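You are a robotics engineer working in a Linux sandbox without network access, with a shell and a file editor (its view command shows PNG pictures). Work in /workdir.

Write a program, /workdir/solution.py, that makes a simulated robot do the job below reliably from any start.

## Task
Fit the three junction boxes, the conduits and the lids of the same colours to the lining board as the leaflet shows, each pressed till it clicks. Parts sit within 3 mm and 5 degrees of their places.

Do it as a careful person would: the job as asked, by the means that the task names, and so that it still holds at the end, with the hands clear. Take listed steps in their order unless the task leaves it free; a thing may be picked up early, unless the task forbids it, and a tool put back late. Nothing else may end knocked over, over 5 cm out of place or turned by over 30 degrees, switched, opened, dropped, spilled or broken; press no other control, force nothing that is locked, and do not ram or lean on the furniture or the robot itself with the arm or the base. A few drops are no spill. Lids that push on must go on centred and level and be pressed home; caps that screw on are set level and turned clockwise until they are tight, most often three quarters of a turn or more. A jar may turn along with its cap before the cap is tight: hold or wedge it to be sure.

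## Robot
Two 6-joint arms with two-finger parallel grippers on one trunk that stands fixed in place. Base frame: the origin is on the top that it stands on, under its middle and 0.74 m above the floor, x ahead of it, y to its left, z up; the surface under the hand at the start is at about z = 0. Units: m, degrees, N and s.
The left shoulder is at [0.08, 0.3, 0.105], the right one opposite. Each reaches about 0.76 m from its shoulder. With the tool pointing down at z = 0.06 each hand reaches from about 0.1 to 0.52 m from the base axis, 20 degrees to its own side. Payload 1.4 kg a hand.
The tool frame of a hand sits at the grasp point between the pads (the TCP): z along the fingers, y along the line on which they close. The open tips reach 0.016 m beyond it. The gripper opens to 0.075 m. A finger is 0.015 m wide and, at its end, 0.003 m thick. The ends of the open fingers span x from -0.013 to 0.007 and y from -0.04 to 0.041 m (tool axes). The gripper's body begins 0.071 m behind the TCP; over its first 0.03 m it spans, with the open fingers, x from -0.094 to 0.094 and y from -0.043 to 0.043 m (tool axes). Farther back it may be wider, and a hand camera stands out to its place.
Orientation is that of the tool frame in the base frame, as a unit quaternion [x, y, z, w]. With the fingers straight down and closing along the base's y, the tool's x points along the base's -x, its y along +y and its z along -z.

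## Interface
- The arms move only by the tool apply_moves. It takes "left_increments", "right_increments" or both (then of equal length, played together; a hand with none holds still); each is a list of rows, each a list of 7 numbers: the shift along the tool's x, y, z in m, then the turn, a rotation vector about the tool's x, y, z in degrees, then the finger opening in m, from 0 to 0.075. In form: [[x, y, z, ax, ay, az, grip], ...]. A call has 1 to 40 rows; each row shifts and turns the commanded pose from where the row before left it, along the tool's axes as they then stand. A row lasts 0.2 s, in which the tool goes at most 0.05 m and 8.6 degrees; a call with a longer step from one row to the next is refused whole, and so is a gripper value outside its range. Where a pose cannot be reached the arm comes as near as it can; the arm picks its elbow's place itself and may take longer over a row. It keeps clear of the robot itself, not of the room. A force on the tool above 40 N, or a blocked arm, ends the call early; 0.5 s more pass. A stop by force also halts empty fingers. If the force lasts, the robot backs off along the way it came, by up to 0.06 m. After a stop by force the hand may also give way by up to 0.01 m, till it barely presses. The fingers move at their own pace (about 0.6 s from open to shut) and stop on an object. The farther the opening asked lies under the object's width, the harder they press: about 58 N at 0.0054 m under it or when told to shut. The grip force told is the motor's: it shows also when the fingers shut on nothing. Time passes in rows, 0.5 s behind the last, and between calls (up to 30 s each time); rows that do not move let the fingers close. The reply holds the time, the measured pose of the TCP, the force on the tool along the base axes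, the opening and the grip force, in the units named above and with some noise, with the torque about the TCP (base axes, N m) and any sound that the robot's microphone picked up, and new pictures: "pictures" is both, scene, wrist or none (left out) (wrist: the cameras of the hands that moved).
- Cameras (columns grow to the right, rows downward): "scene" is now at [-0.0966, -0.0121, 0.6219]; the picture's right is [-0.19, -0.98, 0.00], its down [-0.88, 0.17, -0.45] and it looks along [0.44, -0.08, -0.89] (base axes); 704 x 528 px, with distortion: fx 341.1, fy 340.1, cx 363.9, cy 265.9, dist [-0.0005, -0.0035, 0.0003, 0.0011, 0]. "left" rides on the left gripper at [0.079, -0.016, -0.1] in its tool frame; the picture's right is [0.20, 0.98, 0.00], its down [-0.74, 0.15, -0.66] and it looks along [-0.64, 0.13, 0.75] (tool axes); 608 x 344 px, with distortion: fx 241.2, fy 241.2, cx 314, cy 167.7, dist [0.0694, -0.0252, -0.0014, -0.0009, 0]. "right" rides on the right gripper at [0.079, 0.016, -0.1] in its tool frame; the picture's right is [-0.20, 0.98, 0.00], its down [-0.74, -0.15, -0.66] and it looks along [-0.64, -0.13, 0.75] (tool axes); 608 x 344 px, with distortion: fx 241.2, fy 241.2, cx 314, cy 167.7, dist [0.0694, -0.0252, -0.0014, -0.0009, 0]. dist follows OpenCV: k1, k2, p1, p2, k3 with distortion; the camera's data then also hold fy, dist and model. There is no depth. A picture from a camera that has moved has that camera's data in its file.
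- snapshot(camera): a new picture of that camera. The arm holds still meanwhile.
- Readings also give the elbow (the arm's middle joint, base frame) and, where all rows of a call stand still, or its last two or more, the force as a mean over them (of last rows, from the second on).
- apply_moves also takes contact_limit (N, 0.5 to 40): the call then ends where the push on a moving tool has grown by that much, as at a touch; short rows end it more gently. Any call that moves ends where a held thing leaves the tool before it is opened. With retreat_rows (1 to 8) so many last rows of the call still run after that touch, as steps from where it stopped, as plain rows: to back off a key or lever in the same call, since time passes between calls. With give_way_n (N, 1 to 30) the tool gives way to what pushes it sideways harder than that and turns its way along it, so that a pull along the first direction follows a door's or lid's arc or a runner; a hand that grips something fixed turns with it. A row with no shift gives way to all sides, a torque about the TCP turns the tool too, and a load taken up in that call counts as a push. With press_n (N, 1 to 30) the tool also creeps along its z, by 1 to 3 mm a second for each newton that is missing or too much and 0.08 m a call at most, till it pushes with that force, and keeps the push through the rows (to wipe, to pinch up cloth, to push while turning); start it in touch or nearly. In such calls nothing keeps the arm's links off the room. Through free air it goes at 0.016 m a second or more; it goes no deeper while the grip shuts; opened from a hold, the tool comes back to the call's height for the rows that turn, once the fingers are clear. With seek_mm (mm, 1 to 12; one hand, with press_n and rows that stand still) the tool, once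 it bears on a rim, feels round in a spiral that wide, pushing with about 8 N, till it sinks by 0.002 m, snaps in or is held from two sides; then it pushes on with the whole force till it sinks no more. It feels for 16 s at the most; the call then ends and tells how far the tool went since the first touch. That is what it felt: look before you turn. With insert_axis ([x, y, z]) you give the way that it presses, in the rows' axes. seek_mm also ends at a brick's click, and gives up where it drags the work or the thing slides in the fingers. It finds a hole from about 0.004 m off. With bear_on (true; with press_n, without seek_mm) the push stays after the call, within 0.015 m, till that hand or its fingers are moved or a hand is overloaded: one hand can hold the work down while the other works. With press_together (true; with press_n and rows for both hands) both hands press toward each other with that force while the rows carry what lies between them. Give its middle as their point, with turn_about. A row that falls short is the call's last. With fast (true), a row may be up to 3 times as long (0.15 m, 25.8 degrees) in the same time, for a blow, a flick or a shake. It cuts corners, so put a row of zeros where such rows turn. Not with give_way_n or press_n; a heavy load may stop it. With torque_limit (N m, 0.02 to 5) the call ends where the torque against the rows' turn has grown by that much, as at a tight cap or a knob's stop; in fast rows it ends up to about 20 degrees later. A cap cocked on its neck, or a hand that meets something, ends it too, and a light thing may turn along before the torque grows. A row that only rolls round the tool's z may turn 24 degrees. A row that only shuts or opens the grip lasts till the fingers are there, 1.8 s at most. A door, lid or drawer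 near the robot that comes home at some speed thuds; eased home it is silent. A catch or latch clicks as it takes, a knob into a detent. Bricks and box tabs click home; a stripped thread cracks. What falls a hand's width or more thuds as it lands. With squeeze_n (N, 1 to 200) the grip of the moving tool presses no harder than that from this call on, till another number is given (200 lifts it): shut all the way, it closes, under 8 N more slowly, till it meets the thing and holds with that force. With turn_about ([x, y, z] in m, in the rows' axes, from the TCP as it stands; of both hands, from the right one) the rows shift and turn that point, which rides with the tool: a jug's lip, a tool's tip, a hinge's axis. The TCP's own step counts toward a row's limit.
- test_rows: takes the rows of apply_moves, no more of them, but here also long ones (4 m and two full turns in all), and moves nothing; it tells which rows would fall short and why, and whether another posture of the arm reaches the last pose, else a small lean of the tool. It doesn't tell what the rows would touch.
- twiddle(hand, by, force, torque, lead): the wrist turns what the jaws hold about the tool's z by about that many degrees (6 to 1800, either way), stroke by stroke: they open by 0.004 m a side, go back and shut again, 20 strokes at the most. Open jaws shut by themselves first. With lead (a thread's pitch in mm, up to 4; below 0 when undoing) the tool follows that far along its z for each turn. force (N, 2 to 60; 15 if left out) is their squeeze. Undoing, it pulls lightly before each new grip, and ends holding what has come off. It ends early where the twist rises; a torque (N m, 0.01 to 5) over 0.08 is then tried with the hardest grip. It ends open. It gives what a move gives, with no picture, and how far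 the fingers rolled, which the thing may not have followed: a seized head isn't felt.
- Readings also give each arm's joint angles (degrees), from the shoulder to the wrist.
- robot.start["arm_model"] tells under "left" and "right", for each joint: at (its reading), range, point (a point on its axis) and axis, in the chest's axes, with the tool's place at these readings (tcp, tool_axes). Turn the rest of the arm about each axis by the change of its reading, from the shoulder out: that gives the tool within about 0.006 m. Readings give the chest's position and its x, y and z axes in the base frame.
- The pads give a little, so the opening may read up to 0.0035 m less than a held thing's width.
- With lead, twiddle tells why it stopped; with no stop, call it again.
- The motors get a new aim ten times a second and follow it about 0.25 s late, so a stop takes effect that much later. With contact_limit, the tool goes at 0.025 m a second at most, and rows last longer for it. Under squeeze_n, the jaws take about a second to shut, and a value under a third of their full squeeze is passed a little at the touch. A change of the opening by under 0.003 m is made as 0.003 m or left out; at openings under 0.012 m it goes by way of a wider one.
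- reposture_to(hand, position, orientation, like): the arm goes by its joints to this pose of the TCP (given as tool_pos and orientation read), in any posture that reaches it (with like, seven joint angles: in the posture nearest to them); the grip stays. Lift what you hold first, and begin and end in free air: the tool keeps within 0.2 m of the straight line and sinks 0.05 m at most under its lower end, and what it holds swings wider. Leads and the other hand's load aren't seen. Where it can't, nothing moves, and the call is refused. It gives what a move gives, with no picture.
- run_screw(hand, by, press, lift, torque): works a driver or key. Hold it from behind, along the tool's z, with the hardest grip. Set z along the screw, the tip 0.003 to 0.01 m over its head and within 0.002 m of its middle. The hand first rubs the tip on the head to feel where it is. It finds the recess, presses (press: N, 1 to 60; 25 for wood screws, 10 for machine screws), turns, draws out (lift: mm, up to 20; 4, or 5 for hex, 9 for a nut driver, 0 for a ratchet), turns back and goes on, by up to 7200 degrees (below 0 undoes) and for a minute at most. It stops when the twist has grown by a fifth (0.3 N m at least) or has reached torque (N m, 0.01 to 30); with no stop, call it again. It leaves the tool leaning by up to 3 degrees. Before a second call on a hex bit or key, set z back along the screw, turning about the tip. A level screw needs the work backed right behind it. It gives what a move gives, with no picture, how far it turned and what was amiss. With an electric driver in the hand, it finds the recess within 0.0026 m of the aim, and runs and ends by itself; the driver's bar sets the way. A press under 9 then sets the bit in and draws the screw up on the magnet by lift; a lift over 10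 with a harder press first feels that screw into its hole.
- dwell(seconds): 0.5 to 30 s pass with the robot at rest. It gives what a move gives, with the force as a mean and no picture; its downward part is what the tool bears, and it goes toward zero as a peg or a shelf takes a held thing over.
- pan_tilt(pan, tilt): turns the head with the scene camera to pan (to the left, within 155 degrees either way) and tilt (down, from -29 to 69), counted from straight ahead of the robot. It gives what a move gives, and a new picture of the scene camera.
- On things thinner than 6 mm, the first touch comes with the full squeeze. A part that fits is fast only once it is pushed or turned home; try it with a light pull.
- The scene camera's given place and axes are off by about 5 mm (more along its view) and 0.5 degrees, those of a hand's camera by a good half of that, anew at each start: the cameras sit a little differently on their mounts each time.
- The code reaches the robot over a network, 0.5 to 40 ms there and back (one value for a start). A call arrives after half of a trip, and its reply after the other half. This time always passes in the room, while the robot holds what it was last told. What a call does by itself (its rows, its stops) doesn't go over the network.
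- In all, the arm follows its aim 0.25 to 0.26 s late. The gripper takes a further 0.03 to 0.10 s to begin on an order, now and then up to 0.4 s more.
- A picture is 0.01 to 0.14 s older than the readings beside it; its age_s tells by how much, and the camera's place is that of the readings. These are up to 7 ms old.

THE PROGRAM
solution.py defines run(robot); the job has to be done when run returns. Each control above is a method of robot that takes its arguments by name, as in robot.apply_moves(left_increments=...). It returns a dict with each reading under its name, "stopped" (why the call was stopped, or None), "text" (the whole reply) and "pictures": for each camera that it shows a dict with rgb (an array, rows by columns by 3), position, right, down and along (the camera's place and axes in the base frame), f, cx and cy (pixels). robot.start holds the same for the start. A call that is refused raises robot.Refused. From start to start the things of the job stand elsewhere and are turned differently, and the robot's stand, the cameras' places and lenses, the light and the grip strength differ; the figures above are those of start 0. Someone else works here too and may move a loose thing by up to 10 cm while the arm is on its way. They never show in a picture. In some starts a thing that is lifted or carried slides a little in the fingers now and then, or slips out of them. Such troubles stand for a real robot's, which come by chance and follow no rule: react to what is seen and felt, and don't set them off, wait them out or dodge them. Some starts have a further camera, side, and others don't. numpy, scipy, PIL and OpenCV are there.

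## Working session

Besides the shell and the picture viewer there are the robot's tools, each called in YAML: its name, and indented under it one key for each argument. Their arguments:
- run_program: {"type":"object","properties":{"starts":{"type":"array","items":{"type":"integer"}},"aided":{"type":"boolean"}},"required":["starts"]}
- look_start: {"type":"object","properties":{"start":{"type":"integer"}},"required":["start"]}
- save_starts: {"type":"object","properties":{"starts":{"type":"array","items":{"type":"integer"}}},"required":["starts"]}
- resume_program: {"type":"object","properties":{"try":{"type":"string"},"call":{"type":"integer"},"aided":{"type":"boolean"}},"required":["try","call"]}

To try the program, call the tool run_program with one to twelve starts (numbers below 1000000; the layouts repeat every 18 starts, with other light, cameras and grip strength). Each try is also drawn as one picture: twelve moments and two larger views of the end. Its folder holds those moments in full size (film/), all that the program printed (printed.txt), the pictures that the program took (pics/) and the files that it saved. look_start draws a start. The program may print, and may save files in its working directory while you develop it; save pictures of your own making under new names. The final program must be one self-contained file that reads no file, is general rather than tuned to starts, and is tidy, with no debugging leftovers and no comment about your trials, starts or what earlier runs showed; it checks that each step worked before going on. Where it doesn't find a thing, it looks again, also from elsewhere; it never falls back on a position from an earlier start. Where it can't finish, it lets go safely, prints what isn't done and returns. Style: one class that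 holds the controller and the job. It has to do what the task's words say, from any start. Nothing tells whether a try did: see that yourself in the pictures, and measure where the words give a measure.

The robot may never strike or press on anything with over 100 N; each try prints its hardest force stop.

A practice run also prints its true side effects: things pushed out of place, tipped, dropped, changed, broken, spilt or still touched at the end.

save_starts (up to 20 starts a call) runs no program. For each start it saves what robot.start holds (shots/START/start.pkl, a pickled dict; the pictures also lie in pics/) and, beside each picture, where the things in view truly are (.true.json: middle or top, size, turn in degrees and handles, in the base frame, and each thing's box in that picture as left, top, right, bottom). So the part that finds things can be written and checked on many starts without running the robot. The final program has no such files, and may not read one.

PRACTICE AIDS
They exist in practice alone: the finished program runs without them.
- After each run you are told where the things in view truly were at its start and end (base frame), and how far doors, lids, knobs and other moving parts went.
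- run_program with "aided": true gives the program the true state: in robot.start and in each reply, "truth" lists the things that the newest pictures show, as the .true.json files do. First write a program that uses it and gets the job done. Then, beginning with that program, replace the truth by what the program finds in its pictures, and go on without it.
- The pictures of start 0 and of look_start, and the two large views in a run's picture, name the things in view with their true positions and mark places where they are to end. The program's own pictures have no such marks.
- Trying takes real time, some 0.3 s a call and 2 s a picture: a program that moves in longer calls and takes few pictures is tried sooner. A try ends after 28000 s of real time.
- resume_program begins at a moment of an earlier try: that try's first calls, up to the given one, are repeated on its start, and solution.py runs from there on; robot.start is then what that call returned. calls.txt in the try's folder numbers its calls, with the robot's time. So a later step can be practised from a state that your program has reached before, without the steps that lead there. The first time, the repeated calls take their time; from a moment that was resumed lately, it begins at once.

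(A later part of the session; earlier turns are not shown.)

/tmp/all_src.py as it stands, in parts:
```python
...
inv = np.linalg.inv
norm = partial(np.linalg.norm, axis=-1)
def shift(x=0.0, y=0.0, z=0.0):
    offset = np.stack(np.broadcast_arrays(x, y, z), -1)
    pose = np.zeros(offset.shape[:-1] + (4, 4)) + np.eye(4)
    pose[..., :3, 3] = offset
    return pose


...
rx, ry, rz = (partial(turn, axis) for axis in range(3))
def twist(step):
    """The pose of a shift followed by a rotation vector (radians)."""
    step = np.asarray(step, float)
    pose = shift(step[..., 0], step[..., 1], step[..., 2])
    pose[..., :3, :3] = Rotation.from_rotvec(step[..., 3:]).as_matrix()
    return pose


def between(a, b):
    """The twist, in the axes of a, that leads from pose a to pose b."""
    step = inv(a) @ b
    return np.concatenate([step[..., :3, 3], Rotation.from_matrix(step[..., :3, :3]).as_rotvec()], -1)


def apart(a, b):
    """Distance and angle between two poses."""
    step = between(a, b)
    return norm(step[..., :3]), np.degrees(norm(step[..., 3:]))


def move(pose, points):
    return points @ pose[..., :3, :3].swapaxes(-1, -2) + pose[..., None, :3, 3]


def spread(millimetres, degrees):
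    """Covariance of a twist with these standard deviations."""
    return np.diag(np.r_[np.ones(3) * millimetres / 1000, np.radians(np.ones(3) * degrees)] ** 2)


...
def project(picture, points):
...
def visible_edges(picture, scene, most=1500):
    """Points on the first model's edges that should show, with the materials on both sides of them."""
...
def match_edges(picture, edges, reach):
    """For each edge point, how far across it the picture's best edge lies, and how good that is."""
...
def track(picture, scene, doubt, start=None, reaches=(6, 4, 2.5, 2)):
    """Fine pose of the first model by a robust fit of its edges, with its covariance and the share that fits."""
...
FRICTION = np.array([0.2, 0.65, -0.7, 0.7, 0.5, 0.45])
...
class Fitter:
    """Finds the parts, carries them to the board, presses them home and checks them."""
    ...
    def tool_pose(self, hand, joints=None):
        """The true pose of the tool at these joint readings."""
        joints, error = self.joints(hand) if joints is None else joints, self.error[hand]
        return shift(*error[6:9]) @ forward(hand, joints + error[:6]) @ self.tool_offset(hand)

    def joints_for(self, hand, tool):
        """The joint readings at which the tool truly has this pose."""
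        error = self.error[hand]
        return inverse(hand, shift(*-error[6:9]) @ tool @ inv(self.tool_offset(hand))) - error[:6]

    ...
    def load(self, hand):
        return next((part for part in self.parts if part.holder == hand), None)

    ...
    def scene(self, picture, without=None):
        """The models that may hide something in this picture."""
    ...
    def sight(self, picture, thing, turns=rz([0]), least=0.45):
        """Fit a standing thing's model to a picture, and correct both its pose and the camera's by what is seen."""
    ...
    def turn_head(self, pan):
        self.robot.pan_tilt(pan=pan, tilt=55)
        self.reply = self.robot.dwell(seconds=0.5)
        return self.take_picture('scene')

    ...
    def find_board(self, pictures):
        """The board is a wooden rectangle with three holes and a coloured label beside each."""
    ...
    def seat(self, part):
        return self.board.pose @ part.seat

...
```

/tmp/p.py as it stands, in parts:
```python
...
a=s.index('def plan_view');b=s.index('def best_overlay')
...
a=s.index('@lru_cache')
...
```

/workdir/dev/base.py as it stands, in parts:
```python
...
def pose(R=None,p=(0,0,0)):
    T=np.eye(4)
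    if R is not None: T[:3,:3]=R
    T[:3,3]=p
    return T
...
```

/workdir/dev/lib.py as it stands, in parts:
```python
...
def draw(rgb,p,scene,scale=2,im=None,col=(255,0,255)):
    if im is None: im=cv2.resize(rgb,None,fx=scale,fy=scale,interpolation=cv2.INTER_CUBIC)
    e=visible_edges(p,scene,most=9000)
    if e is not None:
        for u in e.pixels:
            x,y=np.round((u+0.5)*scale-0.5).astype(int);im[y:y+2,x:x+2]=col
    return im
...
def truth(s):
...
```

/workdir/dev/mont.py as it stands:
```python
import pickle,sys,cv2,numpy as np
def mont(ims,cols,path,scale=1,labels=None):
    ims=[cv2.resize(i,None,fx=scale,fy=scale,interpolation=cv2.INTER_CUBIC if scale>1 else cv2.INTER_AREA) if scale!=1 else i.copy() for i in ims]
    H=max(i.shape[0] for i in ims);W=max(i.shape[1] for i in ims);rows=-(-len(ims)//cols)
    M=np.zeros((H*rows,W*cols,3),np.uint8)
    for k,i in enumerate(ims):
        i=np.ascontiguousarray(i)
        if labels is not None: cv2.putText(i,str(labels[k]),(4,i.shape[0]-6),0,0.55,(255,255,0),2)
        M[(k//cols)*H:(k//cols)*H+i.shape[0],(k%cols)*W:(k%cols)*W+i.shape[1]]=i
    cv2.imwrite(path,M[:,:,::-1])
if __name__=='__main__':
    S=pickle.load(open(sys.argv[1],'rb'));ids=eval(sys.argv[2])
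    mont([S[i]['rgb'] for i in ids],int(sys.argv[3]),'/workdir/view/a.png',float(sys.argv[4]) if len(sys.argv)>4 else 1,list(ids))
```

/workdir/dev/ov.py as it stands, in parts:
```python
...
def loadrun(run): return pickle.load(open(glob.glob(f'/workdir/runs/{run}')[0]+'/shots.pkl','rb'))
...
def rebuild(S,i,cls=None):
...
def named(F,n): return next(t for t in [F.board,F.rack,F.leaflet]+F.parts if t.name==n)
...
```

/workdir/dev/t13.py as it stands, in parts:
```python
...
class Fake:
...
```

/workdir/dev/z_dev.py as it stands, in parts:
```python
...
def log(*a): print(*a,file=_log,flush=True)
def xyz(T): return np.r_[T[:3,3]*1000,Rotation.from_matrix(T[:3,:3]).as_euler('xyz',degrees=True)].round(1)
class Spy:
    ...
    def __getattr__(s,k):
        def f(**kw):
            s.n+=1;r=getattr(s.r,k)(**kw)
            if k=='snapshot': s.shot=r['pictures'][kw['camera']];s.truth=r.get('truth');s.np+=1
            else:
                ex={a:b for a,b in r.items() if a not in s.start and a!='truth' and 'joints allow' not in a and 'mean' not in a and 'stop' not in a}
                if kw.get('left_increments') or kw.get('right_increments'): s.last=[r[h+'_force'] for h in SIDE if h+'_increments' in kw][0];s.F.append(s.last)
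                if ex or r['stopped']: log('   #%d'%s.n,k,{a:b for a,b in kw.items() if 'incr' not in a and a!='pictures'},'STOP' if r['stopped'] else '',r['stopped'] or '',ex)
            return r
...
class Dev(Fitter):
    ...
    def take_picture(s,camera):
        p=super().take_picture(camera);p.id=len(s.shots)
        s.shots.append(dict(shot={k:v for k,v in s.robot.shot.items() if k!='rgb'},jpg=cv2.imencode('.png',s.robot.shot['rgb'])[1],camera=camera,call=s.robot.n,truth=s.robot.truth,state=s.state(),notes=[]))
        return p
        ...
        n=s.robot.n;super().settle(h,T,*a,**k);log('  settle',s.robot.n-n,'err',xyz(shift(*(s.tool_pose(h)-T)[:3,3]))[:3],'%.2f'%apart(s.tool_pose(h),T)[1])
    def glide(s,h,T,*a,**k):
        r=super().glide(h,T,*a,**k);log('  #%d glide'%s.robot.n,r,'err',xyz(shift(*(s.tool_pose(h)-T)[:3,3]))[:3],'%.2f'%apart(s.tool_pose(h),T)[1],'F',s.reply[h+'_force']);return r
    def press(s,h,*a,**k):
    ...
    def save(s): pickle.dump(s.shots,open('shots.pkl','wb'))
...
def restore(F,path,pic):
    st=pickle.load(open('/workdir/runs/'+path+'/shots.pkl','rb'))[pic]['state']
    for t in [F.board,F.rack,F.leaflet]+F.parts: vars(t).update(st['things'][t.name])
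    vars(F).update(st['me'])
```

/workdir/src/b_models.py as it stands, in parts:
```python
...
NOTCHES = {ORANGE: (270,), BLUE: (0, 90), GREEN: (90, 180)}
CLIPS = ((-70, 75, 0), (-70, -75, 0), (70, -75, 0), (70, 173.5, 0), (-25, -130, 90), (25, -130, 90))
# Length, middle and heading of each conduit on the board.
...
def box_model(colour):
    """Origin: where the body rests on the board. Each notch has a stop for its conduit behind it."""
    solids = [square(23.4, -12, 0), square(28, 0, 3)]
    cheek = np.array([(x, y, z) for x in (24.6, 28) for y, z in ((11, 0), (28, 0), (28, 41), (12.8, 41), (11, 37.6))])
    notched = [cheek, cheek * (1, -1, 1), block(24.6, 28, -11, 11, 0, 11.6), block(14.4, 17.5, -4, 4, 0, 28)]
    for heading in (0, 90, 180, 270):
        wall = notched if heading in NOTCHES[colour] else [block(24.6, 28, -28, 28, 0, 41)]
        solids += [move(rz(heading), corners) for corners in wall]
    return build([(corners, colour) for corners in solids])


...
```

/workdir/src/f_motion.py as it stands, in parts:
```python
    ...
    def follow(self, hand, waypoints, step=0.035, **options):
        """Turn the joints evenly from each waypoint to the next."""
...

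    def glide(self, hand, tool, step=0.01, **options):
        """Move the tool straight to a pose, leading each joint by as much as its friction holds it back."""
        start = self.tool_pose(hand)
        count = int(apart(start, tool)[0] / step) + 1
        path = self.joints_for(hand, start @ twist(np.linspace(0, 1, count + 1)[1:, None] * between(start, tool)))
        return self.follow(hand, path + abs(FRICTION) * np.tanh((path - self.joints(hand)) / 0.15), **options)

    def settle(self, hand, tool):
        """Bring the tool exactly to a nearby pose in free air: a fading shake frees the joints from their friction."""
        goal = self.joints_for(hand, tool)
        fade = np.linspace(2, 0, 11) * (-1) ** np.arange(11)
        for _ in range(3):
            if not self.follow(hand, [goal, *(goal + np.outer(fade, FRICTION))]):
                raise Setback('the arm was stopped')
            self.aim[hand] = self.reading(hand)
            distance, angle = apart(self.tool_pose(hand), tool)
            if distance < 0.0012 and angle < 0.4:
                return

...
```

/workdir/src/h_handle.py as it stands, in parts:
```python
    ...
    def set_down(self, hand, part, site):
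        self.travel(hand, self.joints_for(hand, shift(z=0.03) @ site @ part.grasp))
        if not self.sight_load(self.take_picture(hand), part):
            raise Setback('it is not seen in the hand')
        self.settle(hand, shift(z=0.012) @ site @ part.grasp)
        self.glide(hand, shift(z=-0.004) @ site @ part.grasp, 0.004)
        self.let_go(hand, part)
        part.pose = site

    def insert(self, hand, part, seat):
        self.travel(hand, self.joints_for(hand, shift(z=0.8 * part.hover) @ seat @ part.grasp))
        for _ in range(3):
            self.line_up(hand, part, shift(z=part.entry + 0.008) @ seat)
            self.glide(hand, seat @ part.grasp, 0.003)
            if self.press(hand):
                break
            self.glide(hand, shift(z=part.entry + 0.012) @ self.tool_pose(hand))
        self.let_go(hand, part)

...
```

View /workdir/view/a.png

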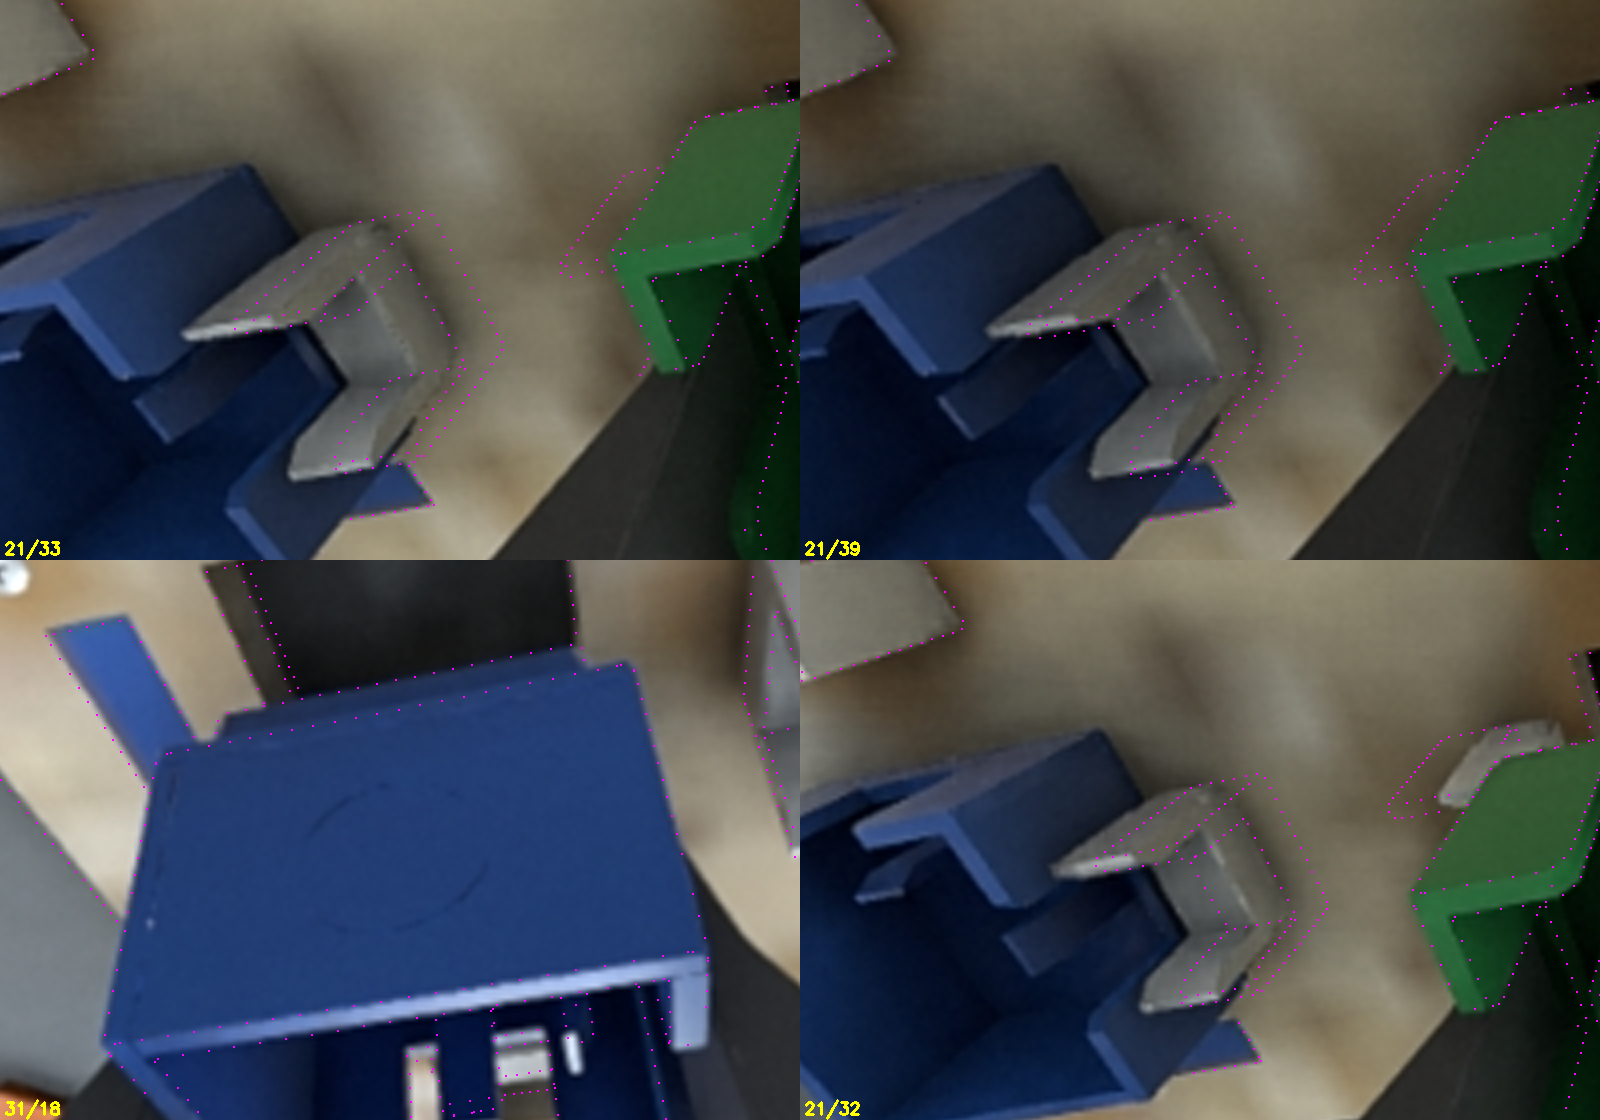

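```bash
cd /workdir/dev; ls ../runs | tr '\n' ' '; cat t13.py; cat > t27.py <<'E'
from lib import *
for s in range(18,36):
    T=truth(s)
    print(s,sorted({(t['name'],tuple(np.round(np.array(t['size'])*1000).astype(int))) for t in T if any(k in t['name'] for k in('conduit','board','clip'))}))
E
OMP_NUM_THREADS=1 python3 t27.py | sed 's/np.int64//g' | cut -c1-330 | head -20
```

```text
002_start16 003_start16 004_start16 005_start16 006_start16 006_start3 007_start16 008_start16 009_start16 010_start18 010_start19 010_start20 010_start21 010_start22 010_start23 010_start24 010_start25 010_start26 011_start27 011_start28 011_start29 011_start30 011_start31 011_start32 011_start33 011_start34 011_start35 012_start19 012_start31 013_start31 014_start19 014_start21 014_start23 014_start27 014_start31 014_start34 from lib import *
class Fake:
    def __init__(s,n):
        s.start=pickle.load(open(f'../shots/{n%18}/start.pkl','rb'));s.S=survey(n)
    def pan_tilt(s,pan,tilt): s.pan=pan
    def dwell(s,seconds): return s.start
    def snapshot(s,camera): return {'pictures':{'scene':s.S[0 if s.pan==0 else 1 if s.pan<0 else 2]}}
Fitter.park=lambda s:None
Fitter.joints=lambda s,h:np.r_[137*SIDE[h],PARKED]
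def check(F,n):
    out=[]
    T=truth(n)
    for t in F.parts+[F.leaflet]:
        nm={'box':'junction box','lid':'box lid'}.get(getattr(t,'kind',''),t.name)
        if t.pose is None: out.append(t.name+' MISSING');continue
        c=[x for x in T if x['name']==nm]
        if not c: continue
        x=min(c,key=lambda x:norm(np.array(x['centre'][:2])-t.pose[:2,3]));d=(t.pose[:3,3]-x['centre'])*1000;yaw=xyz(t.pose)[5]-x['yaw']
        if 'conduit' in nm: yaw=(yaw+(0 if nm[0]=='s' else 90))%180-90;out.append('%s %.0f,%.0f,%.0f/%.0f(%.2f)'%(nm[0],*d,yaw,t.score))
        elif nm=='junction box': out.append('%.0f,%.0f/%.0f'%(*d[:2],(yaw+180)%360-180))
        else: out.append('%.0f,%.0f/%.0f'%(*d[:2],(yaw+45)%90-45))
    return ' | '.join(out)
if __name__=='__main__':
  for n in eval(sys.argv[1]):
    F=Fitter(Fake(n));t0=time.time();F.survey()
    print(n,'%.0fs'%(time.time()-t0),check(F,n),'L%.2f R%.2f'%(F.leaflet.score,F.rack.score),None if F.rack.pose is None else xyz(inv(F.board.pose)@F.rack.pose)[[0,1,5]],flush=True)
    pickle.dump({t.name:(t.pose,t.doubt) for t in F.standing()},open(f'/tmp/world{n}.pkl','wb'))
18 [('long conduit', ((292), (20), (20))), ('medium conduit', ((224), (20), (20))), ('short conduit', ((20), (104), (20)))]
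19 [('long conduit', ((292), (20), (20))), ('medium conduit', ((224), (20), (20))), ('short conduit', ((20), (104), (20)))]
20 [('long conduit', ((292), (20), (20))), ('medium conduit', ((224), (20), (20))), ('short conduit', ((20), (104), (20)))]
21 [('long conduit', ((292), (20), (20))), ('medium conduit', ((224), (20), (20))), ('short conduit', ((20), (104), (20)))]
22 [('long conduit', ((292), (20), (20))), ('medium conduit', ((224), (20), (20))), ('short conduit', ((20), (104), (20)))]
23 [('long conduit', ((292), (20), (20))), ('medium conduit', ((224), (20), (20))), ('short conduit', ((20), (104), (20)))]
24 [('long conduit', ((292), (20), (20))), ('medium conduit', ((224), (20), (20))), ('short conduit', ((20), (104), (20)))]
25 [('long conduit', ((292), (20), (20))), ('medium conduit', ((224), (20), (20))), ('short conduit', ((20), (104), (20)))]
26 [('long conduit', ((292), (20), (20))), ('medium conduit', ((224), (20), (20))), ('short conduit', ((20), (104), (20)))]
27 [('long conduit', ((292), (20), (20))), ('medium conduit', ((224), (20), (20))), ('short conduit', ((20), (104), (20)))]
28 [('long conduit', ((292), (20), (20))), ('medium conduit', ((224), (20), (20))), ('short conduit', ((20), (104), (20)))]
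29 [('long conduit', ((292), (20), (20))), ('medium conduit', ((224), (20), (20))), ('short conduit', ((20), (104), (20)))]
30 [('long conduit', ((292), (20), (20))), ('medium conduit', ((224), (20), (20))), ('short conduit', ((20), (104), (20)))]
31 [('long conduit', ((292), (20), (20))), ('medium conduit', ((224), (20), (20))), ('short conduit', ((20), (104), (20)))]
32 [('long conduit', ((292), (20), (20))), ('medium conduit', ((224), (20), (20))), ('short conduit', ((20), (104), (20)))]
33 [('long conduit', ((292), (20), (20))), ('medium conduit', ((224), (20), (20))), ('short conduit', ((20), (104), (20)))]
34 [('long conduit', ((292), (20), (20))), ('medium conduit', ((224), (20), (20))), ('short conduit', ((20), (104), (20)))]
35 [('long conduit', ((292), (20), (20))), ('medium conduit', ((224), (20), (20))), ('short conduit', ((20), (104), (20)))]
```

```bash
cd /workdir/dev; cat > t28.py <<'E'
from t13 import *
ims=[]
for n in range(18,36):
    F=Fitter(Fake(n));ps=[F.turn_head(0)];F.find_board(ps);p=ps[0];F.sight(p,F.board);rgb=F.robot.S[0]['rgb']
    sc=5;im=draw(rgb,p,[(F.board.model,inv(p.pose)@F.board.pose)],sc)
    c=project(p,move(inv(p.pose)@F.board.pose,np.array([0,-.125,.01])))[0]*sc;x,y=c.astype(int)
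    ims.append(im[max(y-200,0):y+200,x-150:x+150])
mont(ims,6,'/workdir/view/a.png',1,list(range(18,36)))
E
OMP_NUM_THREADS=1 python3 t28.py
```

```text
(no output)
```

View /workdir/view/a.png

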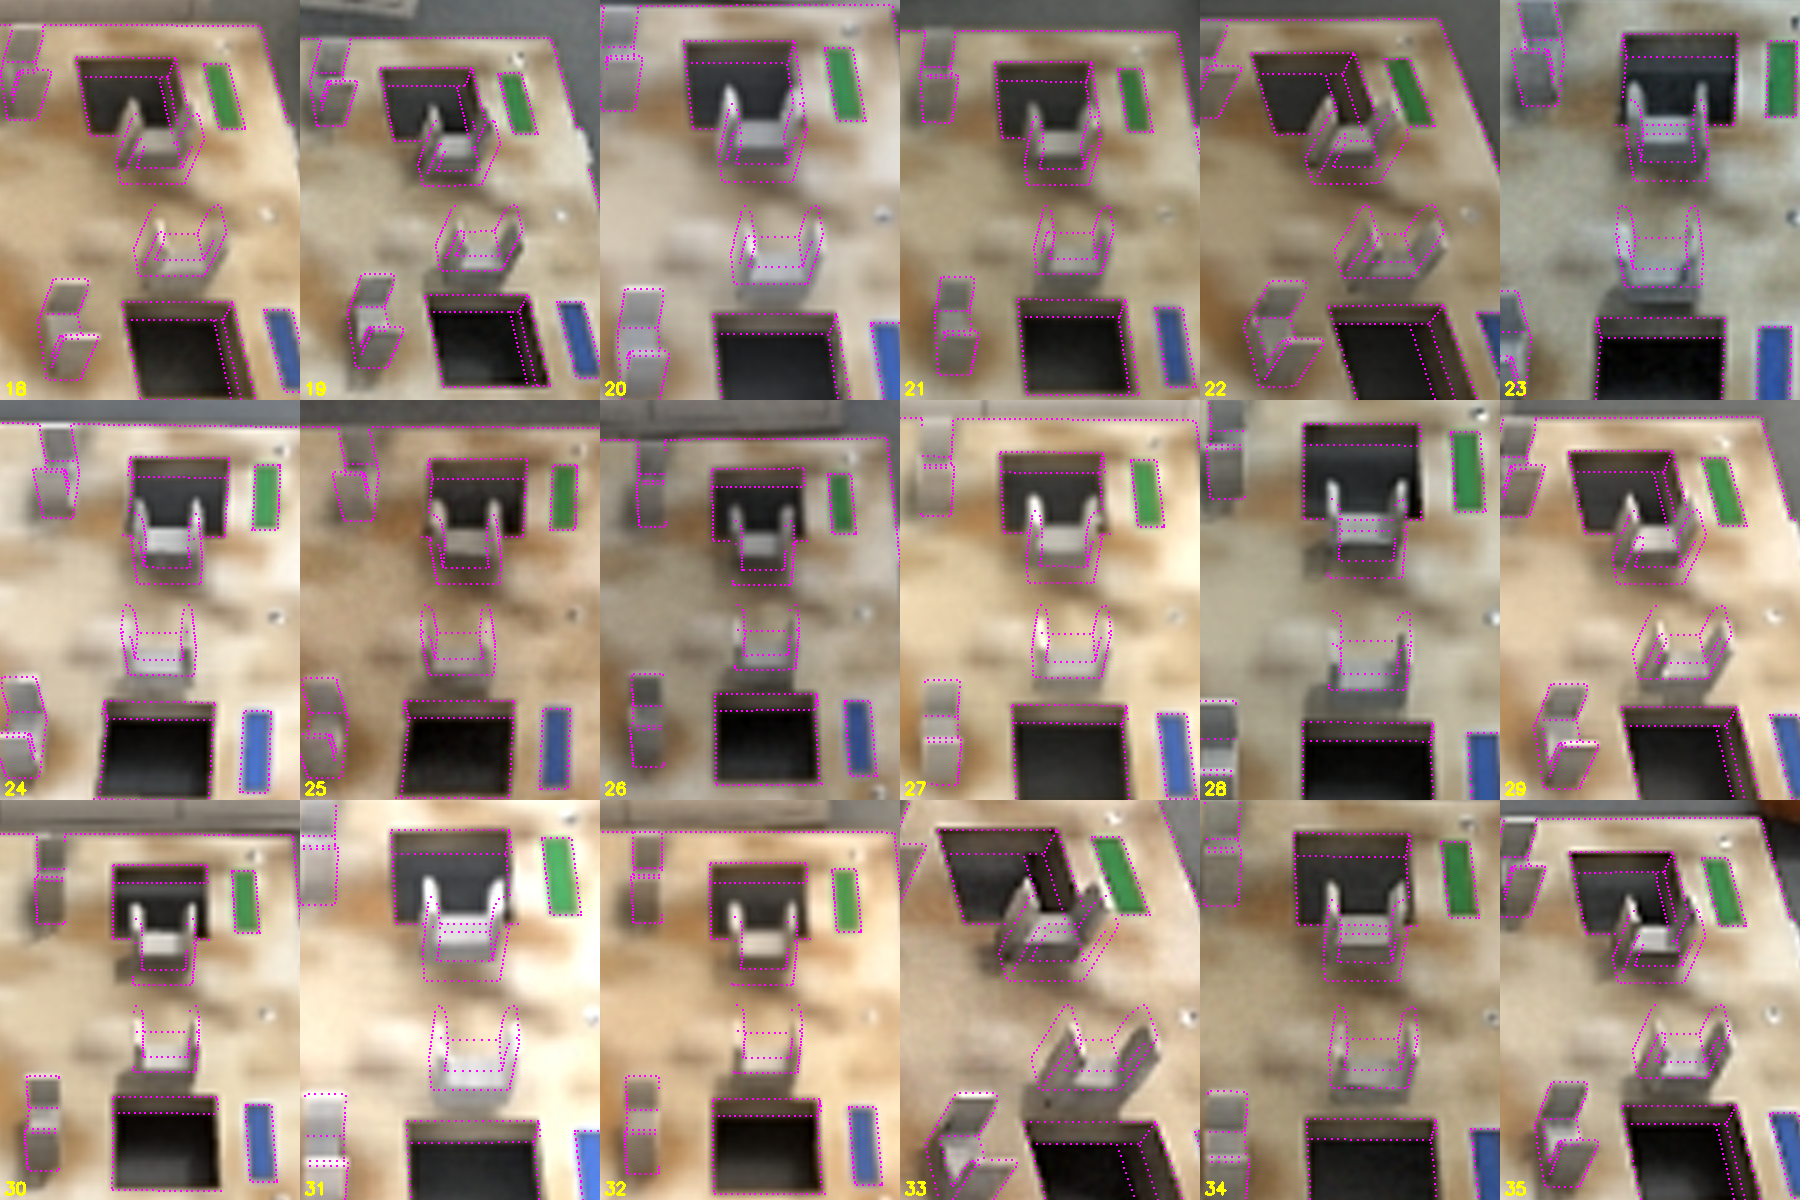

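```bash
cd /workdir; sed -i 's/(-25, -130, 90), (25, -130, 90)/(-32, -130, 90), (32, -130, 90)/; s/block(14.4, 17.5, -4, 4, 0, 28)/block(14.4, 17.5, -4, 4, 0, 31)/' src/b_models.py; cd dev; cat > t29.py <<'E'
from ov import *
# face offsets by joint least squares
what=sys.argv[1]
keys={};rows=[]
def key(n,pt,t):
    if what=='board':
        # fold the clips and holes onto one template
        for i,(x,y,h) in enumerate(CLIPS):
            T=inv(shift(x,y)@rz(h));q=move(T,pt*1000)[0]
            if abs(q[0])<15.5 and abs(q[1])<7.5 and q[2]>-0.5:
                m=T[:3,:3]@n;sx=1 if q[0]*1>=0 else -1
                out=[(('clip',round(m[0]*sx,1)+0.,abs(round(m[1],1))+0.,round(m[2],1)+0.,round(m@q,1)),1.0)]
                return out+[(('pos',i,'x'),n[0]),(('pos',i,'y'),n[1])]
        return [(('f',*(np.round(n,1)+0.).tolist(),round(n@pt*1000,1)),1.0)]
    d=round(n@pt*1000,1);h=np.hypot(n[0],n[1])
    if what=='lid' and h>0.9 and d<10: return [(('knob',),1.0)]
    return [(('f',round(h,1),round(n[2],1)+0.,d),1.0)]
count=0
for run in sorted(glob.glob('/workdir/runs/014*')):
    S=loadrun(run.split('/')[-1]);last=None
    for i,s in enumerate(S):
        if s['camera']=='scene': continue
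        for name,T,ok in s['notes']:
            if not ok or not name.endswith(what): continue
            if last is not None and apart(last,T)[0]<0.004: continue
            last=T
            F,p=rebuild(S,i);t=named(F,name);sc=[(t.model,T)]+F.scene(p,t)
            f=track(p,sc,spread(2,1),reaches=(3,2))
            if f.fit<0.65: continue
            e=visible_edges(p,[(t.model,f.pose)]+sc[1:]);off,q=match_edges(p,e,3)
            idx=[np.argmin(norm(t.model.points-x)) for x in e.points]
            def px(P,pts): return (project(p,move(P,pts))*e.across).sum(-1)
            base=px(f.pose,e.points);Jp=np.array([(px(f.pose@twist(1e-5*v),e.points)-base)/1e-5 for v in np.eye(6)]).T
            G=np.array([(px(f.pose,e.points+1e-5*v)-base)/1e-5 for v in np.eye(3)]).T/1000
            ent=[]
            for k,j in enumerate(idx):
                n1,n2,tg=t.model.left[j],t.model.right[j],t.model.tangents[j]
                g=G[k]@inv(np.array([n1,n2,tg]));d={}
                for n,c in((n1,g[0]),(n2,g[1])):
                    for kk,w in key(n,e.points[k],t): ii=keys.setdefault(kk,len(keys));d[ii]=d.get(ii,0)+c*w
                ent.append(d)
            rows.append((Jp,ent,off,q));count+=1
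N=len(keys);x=np.zeros(N);D=[]
for Jp,ent,off,q in rows:
    A=np.zeros((len(off),N))
    for k,d in enumerate(ent):
        for i,c in d.items(): A[k,i]=c
    D.append([Jp,A,off,q,np.zeros(6)])
prior=np.array([1/0.02**2 if k in (('f',0.,0.,1.,0.),('f',0.,-1.,0.)) else 1/1.0**2 for k in keys])
for sc in (1.5,1,0.7,0.5,0.5,0.5):
    H=np.diag(prior)*20;b=np.zeros(N)
    for d in D:
        Jp,A,off,q,y=d;r=off-A@x-Jp@y;w=q/(1+(r/sc)**2)**2
        Hp=inv((Jp.T*w)@Jp+inv(spread(5,3)));B=(A.T*w)@Jp
        H+=(A.T*w)@A-B@Hp@B.T;b+=(A.T*w)@off-B@Hp@(Jp.T*w)@off;d.append((Hp,w))
    x=np.linalg.solve(H,b)
    for d in D: Hp,w=d.pop();d[4]=Hp@(d[0].T*w)@(d[2]-d[1]@x)
sd=np.sqrt(np.diag(inv(H)))*3
print(count,'pictures')
for k,i in sorted(keys.items(),key=lambda a:str(a[0])):
    if sd[i]<0.5: print(' '.join(str(a) for a in k),'-> %.2f (%.2f)'%(x[i],sd[i]))
E
(OMP_NUM_THREADS=1 python3 t29.py board > /tmp/o1 2>&1 &  OMP_NUM_THREADS=1 python3 t29.py box > /tmp/o2 2>&1; OMP_NUM_THREADS=1 python3 t29.py lid >> /tmp/o2 2>&1; wait); cat /tmp/o1 /tmp/o2
```

```text
129 pictures
clip -0.9 0.0 0.4 1.5 -> 0.05 (0.11)
clip -1.0 0.0 0.0 -10.5 -> 0.22 (0.09)
clip 0.0 0.0 -1.0 0.0 -> -0.92 (0.26)
clip 0.0 0.0 1.0 12.5 -> 0.15 (0.22)
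clip 0.0 0.0 1.0 34.0 -> 0.22 (0.19)
clip 0.0 1.0 0.0 7.0 -> 0.02 (0.05)
clip 1.0 0.0 0.0 10.5 -> 0.14 (0.21)
clip 1.0 0.0 0.0 14.5 -> 0.03 (0.06)
f -1.0 0.0 0.0 -50.0 -> -0.04 (0.34)
f -1.0 0.0 0.0 -55.5 -> -0.07 (0.43)
f -1.0 0.0 0.0 -94.2 -> 0.10 (0.47)
f -1.0 0.0 0.0 115.0 -> -0.08 (0.22)
f -1.0 0.0 0.0 45.8 -> -0.02 (0.27)
f -1.0 0.0 0.0 90.0 -> -0.12 (0.30)
f 0.0 -1.0 0.0 -154.2 -> 0.02 (0.38)
f 0.0 -1.0 0.0 -167.0 -> -0.14 (0.32)
f 0.0 -1.0 0.0 105.8 -> 0.01 (0.26)
f 0.0 -1.0 0.0 179.0 -> -0.15 (0.26)
f 0.0 -1.0 0.0 200.0 -> -0.03 (0.26)
f 0.0 -1.0 0.0 222.0 -> -0.10 (0.39)
f 0.0 0.0 -1.0 0.0 -> -0.18 (0.29)
f 0.0 0.0 -1.0 15.0 -> -0.02 (0.22)
f 0.0 0.0 -1.0 40.0 -> -0.56 (0.43)
f 0.0 0.0 1.0 -37.0 -> -0.13 (0.50)
f 0.0 0.0 1.0 0.0 -> -0.00 (0.01)
f 0.0 0.0 1.0 0.3 -> -0.26 (0.29)
f 0.0 0.0 1.0 34.0 -> 0.26 (0.35)
f 0.0 1.0 0.0 -154.2 -> 0.02 (0.30)
f 0.0 1.0 0.0 -167.0 -> -0.24 (0.25)
f 0.0 1.0 0.0 105.8 -> 0.12 (0.34)
f 0.0 1.0 0.0 179.0 -> -0.09 (0.32)
f 0.0 1.0 0.0 185.6 -> 0.05 (0.37)
f 0.0 1.0 0.0 200.0 -> -0.02 (0.30)
f 1.0 0.0 0.0 -50.0 -> -0.17 (0.32)
f 1.0 0.0 0.0 -94.2 -> 0.06 (0.25)
f 1.0 0.0 0.0 115.0 -> -0.23 (0.30)
f 1.0 0.0 0.0 45.8 -> -0.00 (0.42)
f 1.0 0.0 0.0 90.0 -> -0.19 (0.47)
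pos 0 x -> 0.10 (0.25)
pos 0 y -> 0.02 (0.28)
pos 1 x -> 0.08 (0.24)
pos 1 y -> -0.02 (0.24)
pos 2 x -> 0.00 (0.27)
pos 2 y -> -0.07 (0.25)
pos 3 x -> 0.02 (0.34)
pos 3 y -> 0.07 (0.34)
pos 4 x -> -0.77 (0.25)
pos 4 y -> -0.01 (0.25)
pos 5 x -> 0.95 (0.26)
pos 5 y -> -0.03 (0.24)
61 pictures
f 0.0 -1.0 0.0 -> 0.00 (0.01)
f 0.0 1.0 11.6 -> -0.09 (0.29)
f 0.0 1.0 31.0 -> 0.00 (0.46)
f 0.0 1.0 41.0 -> 0.32 (0.31)
f 0.9 0.5 7.9 -> 0.25 (0.21)
f 1.0 0.0 -11.0 -> -0.03 (0.14)
f 1.0 0.0 -14.4 -> 0.07 (0.21)
f 1.0 0.0 -24.6 -> -0.12 (0.19)
f 1.0 0.0 11.0 -> -0.00 (0.48)
f 1.0 0.0 17.5 -> -0.10 (0.24)
f 1.0 0.0 23.4 -> -0.20 (0.32)
f 1.0 0.0 28.0 -> -0.13 (0.20)
f 1.0 0.0 4.0 -> -0.00 (0.12)
32 pictures
f 0.0 -1.0 -3.0 -> 0.07 (0.41)
f 0.0 -1.0 0.0 -> -0.00 (0.01)
f 0.0 1.0 23.0 -> -0.10 (0.48)
f 0.0 1.0 3.0 -> -0.03 (0.33)
f 1.0 0.0 28.0 -> 0.04 (0.34)
knob -> -0.02 (0.18)
```

```bash
cd /workdir; sed -i 's/(-32, -130, 90), (32, -130, 90)/(-33, -130, 90), (33, -130, 90)/; s/block(14.4, 17.5, -4, 4, 0, 31)/block(14.4, 17.4, -4, 4, 0, 31)/' src/b_models.py; cat runs/013_start31/log.txt | cut -c1-220; sed -n 40,46p runs/014_start27/calls.txt | cut -c1-200
```

```text
   #1 apply_moves {'contact_limit': 6} STOP stopped in row 7 (left hand): the force on the tool changed by as much as was asked; the commanded pose now lies on the row's line, as far along as the tool got {'stopped in ro
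  #1 glide False err [ 0.7 -0.3  2.3] 0.19 F [1.1, 0.6, 1.4]
touch t 85.1 part [ 0.8 -0.3  2.3 -0.  -0.2 -0.1] F [1.1, 0.6, 1.4] T [-0.05, 0.04, 0.01] dq [0. 0. 0. 0. 0. 0.]
d5 t 86.4 part [ 0.9 -0.5  2.2  0.  -0.3 -0. ] F [-0.7, 0.8, 3.6] T [-0.08, 0.07, -0.03] dq [ 0.11  0.27  0.92 -1.14 -0.12 -0.11]
d10 t 87.7 part [ 1.1 -0.6  1.9 -0.  -0.3 -0. ] F [0.5, 1.3, 8.1] T [-0.15, 0.14, -0.01] dq [ 0.09  0.58  1.75 -2.17 -0.09 -0.11]
d15 t 89.0 part [ 1.3 -0.7  1.4 -0.  -0.5 -0. ] F [1.3, 1.8, 13.9] T [-0.2, 0.13, -0.09] dq [ 0.15  0.99  2.45 -3.12 -0.17 -0.18]
d20 t 90.3 part [ 1.3 -0.6  1.3 -0.1 -0.6  0. ] F [1.5, 2.5, 15.6] T [-0.23, 0.19, -0.05] dq [ 0.12  1.43  3.23 -4.23 -0.14 -0.16]
   #6 apply_moves {}   {'heard': 'snap'}
d25 t 91.6 part [ 1.6 -0.3 -0.2 -0.2 -0.5  0.2] F [2.8, 2.7, 22.3] T [-0.3, 1.01, -0.3] dq [-0.09  1.66  3.88 -5.16 -0.01 -0.19]
d30 t 92.9 part [ 0.6  0.5 -1.  -0.1 -0.4  0.2] F [2.6, 2.5, 25.4] T [-0.29, 1.1, -0.26] dq [-0.12  2.18  4.46 -6.37 -0.04 -0.15]
d35 t 94.2 part [-0.2  1.  -3.3  0.  -0.2  0.2] F [1.2, 1.6, 27.0] T [-0.05, 0.88, -0.25] dq [-0.08  2.46  4.88 -7.3  -0.1  -0.17]
d40 t 95.5 part [-0.3  0.9 -4.1 -0.1 -0.2  0.2] F [1.9, 1.7, 30.8] T [0.02, 0.95, -0.28] dq [-0.19  2.96  5.49 -8.34  0.04 -0.07]
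d45 t 96.8 part [-0.2  0.8 -4.3 -0.2 -0.5  0.2] F [1.2, 3.0, 36.3] T [0.01, 1.11, -0.43] dq [-0.12  3.67  6.04 -9.34 -0.01 -0.17]
   #11 apply_moves {} STOP stopped in row 2 (left hand): the force on the tool passed its limit at 43 N (the readings are from after the stop); the commanded pose is now the measured one {'stops so far': '1, the hardest 
d50 t 97.6 part [ 1.3  0.1 -0.1 -0.8 -1.2  0.3] F [1.2, 1.0, 2.1] T [0.02, 0.85, -0.13] dq [0. 0. 0. 0. 0. 0.]
t: 97.6
left_tool_pos: [0.2552, 0.1933, 0.0634]
left_orientation: [0.697, 0.707, -0.097, 0.075]
left_force: [1.2, 1.0, 2.1]
left_torque: [0.02, 0.85, -0.13]
left_finger_gap: 0.0554
left_grip_force: 49.9
left_joint angles: [28.6, -9.6, 0.0, 126.3, 58.0, 77.0, -60.0]
left_elbow: [0.0391, 0.312, 0.3649]
right_tool_pos: [-0.2708, -0.6087, 0.142]
right_orientation: [0.92, 0.362, -0.142, 0.053]
right_force: [-0.1, 0.0, -0.2]
right_torque: [-0.03, 0.03, -0.03]
right_finger_gap: 0.075
right_grip_force: 0.0
right_joint angles: [-136.9, 37.3, 0.0, 50.5, 74.8, 90.3, 0.1]
right_elbow: [-0.0712, -0.4232, 0.3149]
left joints allow a turn about the tool's z of: [50.0, -190.0]
chest position: [-0.0002, 0.0, 0.1051]
chest axes: [[1.0, 0.0, 0.0], [0.0, 1.0, 0.0], [0.0, 0.0, 1.0]]
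head pan, tilt: [0.0, 55.0]
stops so far: 1, the hardest at 43 N
stopped in row 2 (left hand): the force on the tool passed its limit at 43 N (the readings are from after the stop); the commanded pose is now the measured one
   #12 apply_moves {}   {'stops so far': '1, the hardest at 43 N'}
d40 t 98.9 part [-0.2  0.8 -4.3 -0.3 -0.7  0.3] F [0.5, 3.9, 33.9] T [-0.21, 0.9, -0.26] dq [-0.06  3.46  4.98 -7.78 -0.12 -0.26]
   #13 apply_moves {}   {'stops so far': '1, the hardest at 43 N'}
d30 t 100.2 part [ 1.5 -0.1 -2.7 -0.5 -1.   0.2] F [-1.0, 3.0, 24.6] T [-0.17, 0.52, -0.14] dq [-0.13  2.57  3.68 -5.29 -0.01 -0.15]
   #14 apply_moves {}   {'stops so far': '1, the hardest at 43 N'}
d20 t 101.5 part [ 1.5 -0.3 -1.8 -0.7 -1.1  0.2] F [-2.6, 4.6, 17.6] T [-0.44, 0.47, -0.11] dq [-0.14  2.08  1.93 -2.83  0.05 -0.16]
   #15 apply_moves {}   {'stops so far': '1, the hardest at 43 N'}
d10 t 102.8 part [ 1.6 -0.4 -0.4 -0.7 -1.3  0.3] F [-5.1, 4.3, 8.6] T [-0.29, -0.49, 0.01] dq [-0.08  1.61  0.28 -0.55 -0.03 -0.24]
   #16 apply_moves {}   {'stops so far': '1, the hardest at 43 N'}
d0 t 104.1 part [ 1.3 -0.2 -0.4 -0.4 -0.9  0.3] F [-6.2, 2.0, 0.6] T [-0.22, -0.82, 0.17] dq [-0.06  0.65 -1.22  1.45 -0.06 -0.29]
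   #17 apply_moves {}   {'stops so far': '1, the hardest at 43 N'}
d-10 t 105.4 part [ 0.1  0.8 -0.   0.  -0.2  0.2] F [-5.7, 1.9, -7.8] T [-0.25, -0.79, 0.22] dq [-0.04 -0.29 -2.62  2.97 -0.16 -0.21]
   #18 apply_moves {}   {'stops so far': '1, the hardest at 43 N'}
  #18 fingers 0.0666 0.0662 0.2
   #19 apply_moves {}   {'stops so far': '1, the hardest at 43 N'}
  #19 glide True err [-0.8  0.3 -3.2] 0.61 F [-0.3, 0.9, -1.8]
  pic0 #20 sight board True fit [np.float64(0.57)] 305 moved [-0. -0.  0. -0.  0. -0.] cam [ 0.2 -0.1 -0.2  0.   0.2 -0. ]
  pic0 #20 sight orange box True fit [np.float64(0.92)] 333 moved [ 0.1 -1.7  0.8 -0.9  0.8 -0.3] cam [-0. -0. -0.  0.  0.  0.]
 CHECK orange box None [ 0.2 -1.   0.7 -0.9  0.6 -0.1] t 108.4 real 104
40 92.3 s apply_moves
41 95.2 s apply_moves
42 95.2 s snapshot
43 97.8 s apply_moves
44 98.9 s apply_moves
45 100.0 s apply_moves
46 101.1 s apply_moves
```

```bash
cd /workdir; python3 - <<'E'
import re
s=open('src/f_motion.py').read()
a=s.index('    def glide');b=s.index('    def settle')
s=s[:a]+'''    def glide(self, hand, *tools, step=0.01):
        """Move the tool straight from pose to pose, leading each joint by as much as its friction holds it back."""
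        stops, waypoints = [self.tool_pose(hand), *tools], []
        for a, b in zip(stops, stops[1:]):
            count = int(apart(a, b)[0] / step) + 1
            path = self.joints_for(hand, a @ twist(np.linspace(0, 1, count + 1)[:, None] * between(a, b)))
            waypoints += list(path[1:] + abs(FRICTION) * np.tanh((path[1:] - path[0]) / 0.15))
        return self.follow(hand, waypoints)

'''+s[b:]
open('src/f_motion.py','w').write(s)
s=open('src/h_handle.py').read()
s=s.replace('part.grasp, 0.004)','part.grasp, step=0.004)').replace('part.grasp, 0.003)','part.grasp, step=0.003)')
open('src/h_handle.py','w').write(s)
s=open('dev/z_dev.py').read()
s=s.replace("""    def glide(s,h,T,*a,**k):
        r=super().glide(h,T,*a,**k);""","""    def glide(s,h,*a,**k):
        T=a[-1];r=super().glide(h,*a,**k);""").replace("and 'stop' not in a}","and 'stop' not in a}")
open('dev/z_dev.py','w').write(s)
E
cat >> dev/z_dev.py <<'E'
def resumed(robot,run,pic):
    st=pickle.load(open('/workdir/shots/13/start.pkl','rb'))
    S=Spy(robot);S.start=st;F=Dev(S);restore(F,run,pic);F.reply=dict(F.reply,**{k:v for k,v in pickle.load(open('/workdir/runs/'+run+'/shots.pkl','rb'))[pic]['state']['reply'].items()});return F
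E
cat > dev/r2.py <<'E'
def run(robot):
    F=resumed(robot,'014_start27',11);h='right';part=F.parts[0];seat=F.seat(part)
    def show(tag):
        r=F.reply;log(tag,'t',r['t'],'part',xyz(inv(seat)@F.tool_pose(h)@inv(part.grasp)),'F',r[h+'_force'],'T',r[h+'_torque'])
    def quiet(T): Fitter.settle(F,h,T@part.grasp)
    def go(*Ts,**k): Fitter.glide(F,h,*[T@part.grasp for T in Ts],**k)
    def lift(): Fitter.glide(F,h,shift(z=0.021-(inv(seat)@F.tool_pose(h)@inv(part.grasp))[2,3])@F.tool_pose(h))
    for dx,dy in ((0,0),(0,-1.5),(0,-3),(0,-4.5),(1.5,-1.5),(-1.5,-1.5),(3,-1.5),(-3,-1.5)):
        S=seat@shift(dx/1000,dy/1000);quiet(S@shift(z=0.018));show('hover %s %s'%(dx,dy))
        go(S@shift(z=0.011),step=0.003);show('   rim');go(S,step=0.003);show('   down');lift()
    for (lx,ly) in ((1,1),(-1,-1)):
      for dx,dy in ((2,2),(-2,-2),(2,-2),(-2,2)):
        S=seat@shift(dx/1000,dy/1000);lead=np.array([lx,ly,0.]);c=lead*0.0234-(0,0,0.012)
        T=shift(*c)@twist(np.r_[0,0,0,np.cross([0,0,1],lead)*np.radians(3)])@shift(*-c)
        P=lambda d,z:S@shift(*(lead*d+(0,0,z)))@T
        quiet(P(-0.003,0.018));show('tilt %s %s off %s %s'%(lx,ly,dx,dy))
        go(P(-0.003,0.004),P(0.008,0.0),S,step=0.004);show('   down');lift()
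    F.take_picture(h);F.save()
E
./mk r2
```

```text
(no output)
```

resume_program:
  try: "014_start27"
  call: 42

```text
start 27: the program ran to its end; ended at 281 s after 84 calls; force stops 0; side effects: sb box orange is still touched; picture: runs/015_start27/film.png
truly, at the start (base frame, m): junction box middle [0.325, -0.225, 0.027], turned 159.0 degrees; box lid middle [0.426, -0.39, 0.014], turned -41.0 degrees; junction box middle [0.531, -0.231, 0.027], turned -9.0 degrees; box lid middle [0.268, -0.33, 0.014], turned 59.0 degrees; junction box middle [0.175, -0.241, 0.027], turned -172.0 degrees; long conduit middle [0.301, 0.535, 0.01], turned -175.0 degrees; medium conduit middle [0.479, 0.289, 0.01], turned 178.0 degrees; short conduit middle [0.239, 0.331, 0.01], turned -104.0 degrees; leaflet middle [0.559, 0.047, 0.133], turned -91.0 degrees; insulating tape middle [0.71, 0.55, 0.01], turned -90.0 degrees
truly, at the end (base frame, m): junction box middle [0.255, 0.179, 0.073], turned -92.0 degrees; box lid middle [0.426, -0.39, 0.014], turned -41.0 degrees; junction box middle [0.175, -0.241, 0.027], turned -172.0 degrees; box lid middle [0.152, -0.401, 0.014], turned -54.0 degrees; long conduit middle [0.301, 0.535, 0.01], turned -175.0 degrees; medium conduit middle [0.479, 0.289, 0.01], turned 178.0 degrees; short conduit middle [0.239, 0.331, 0.01], turned -104.0 degrees; leaflet middle [0.559, 0.047, 0.133], turned -91.0 degrees
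```

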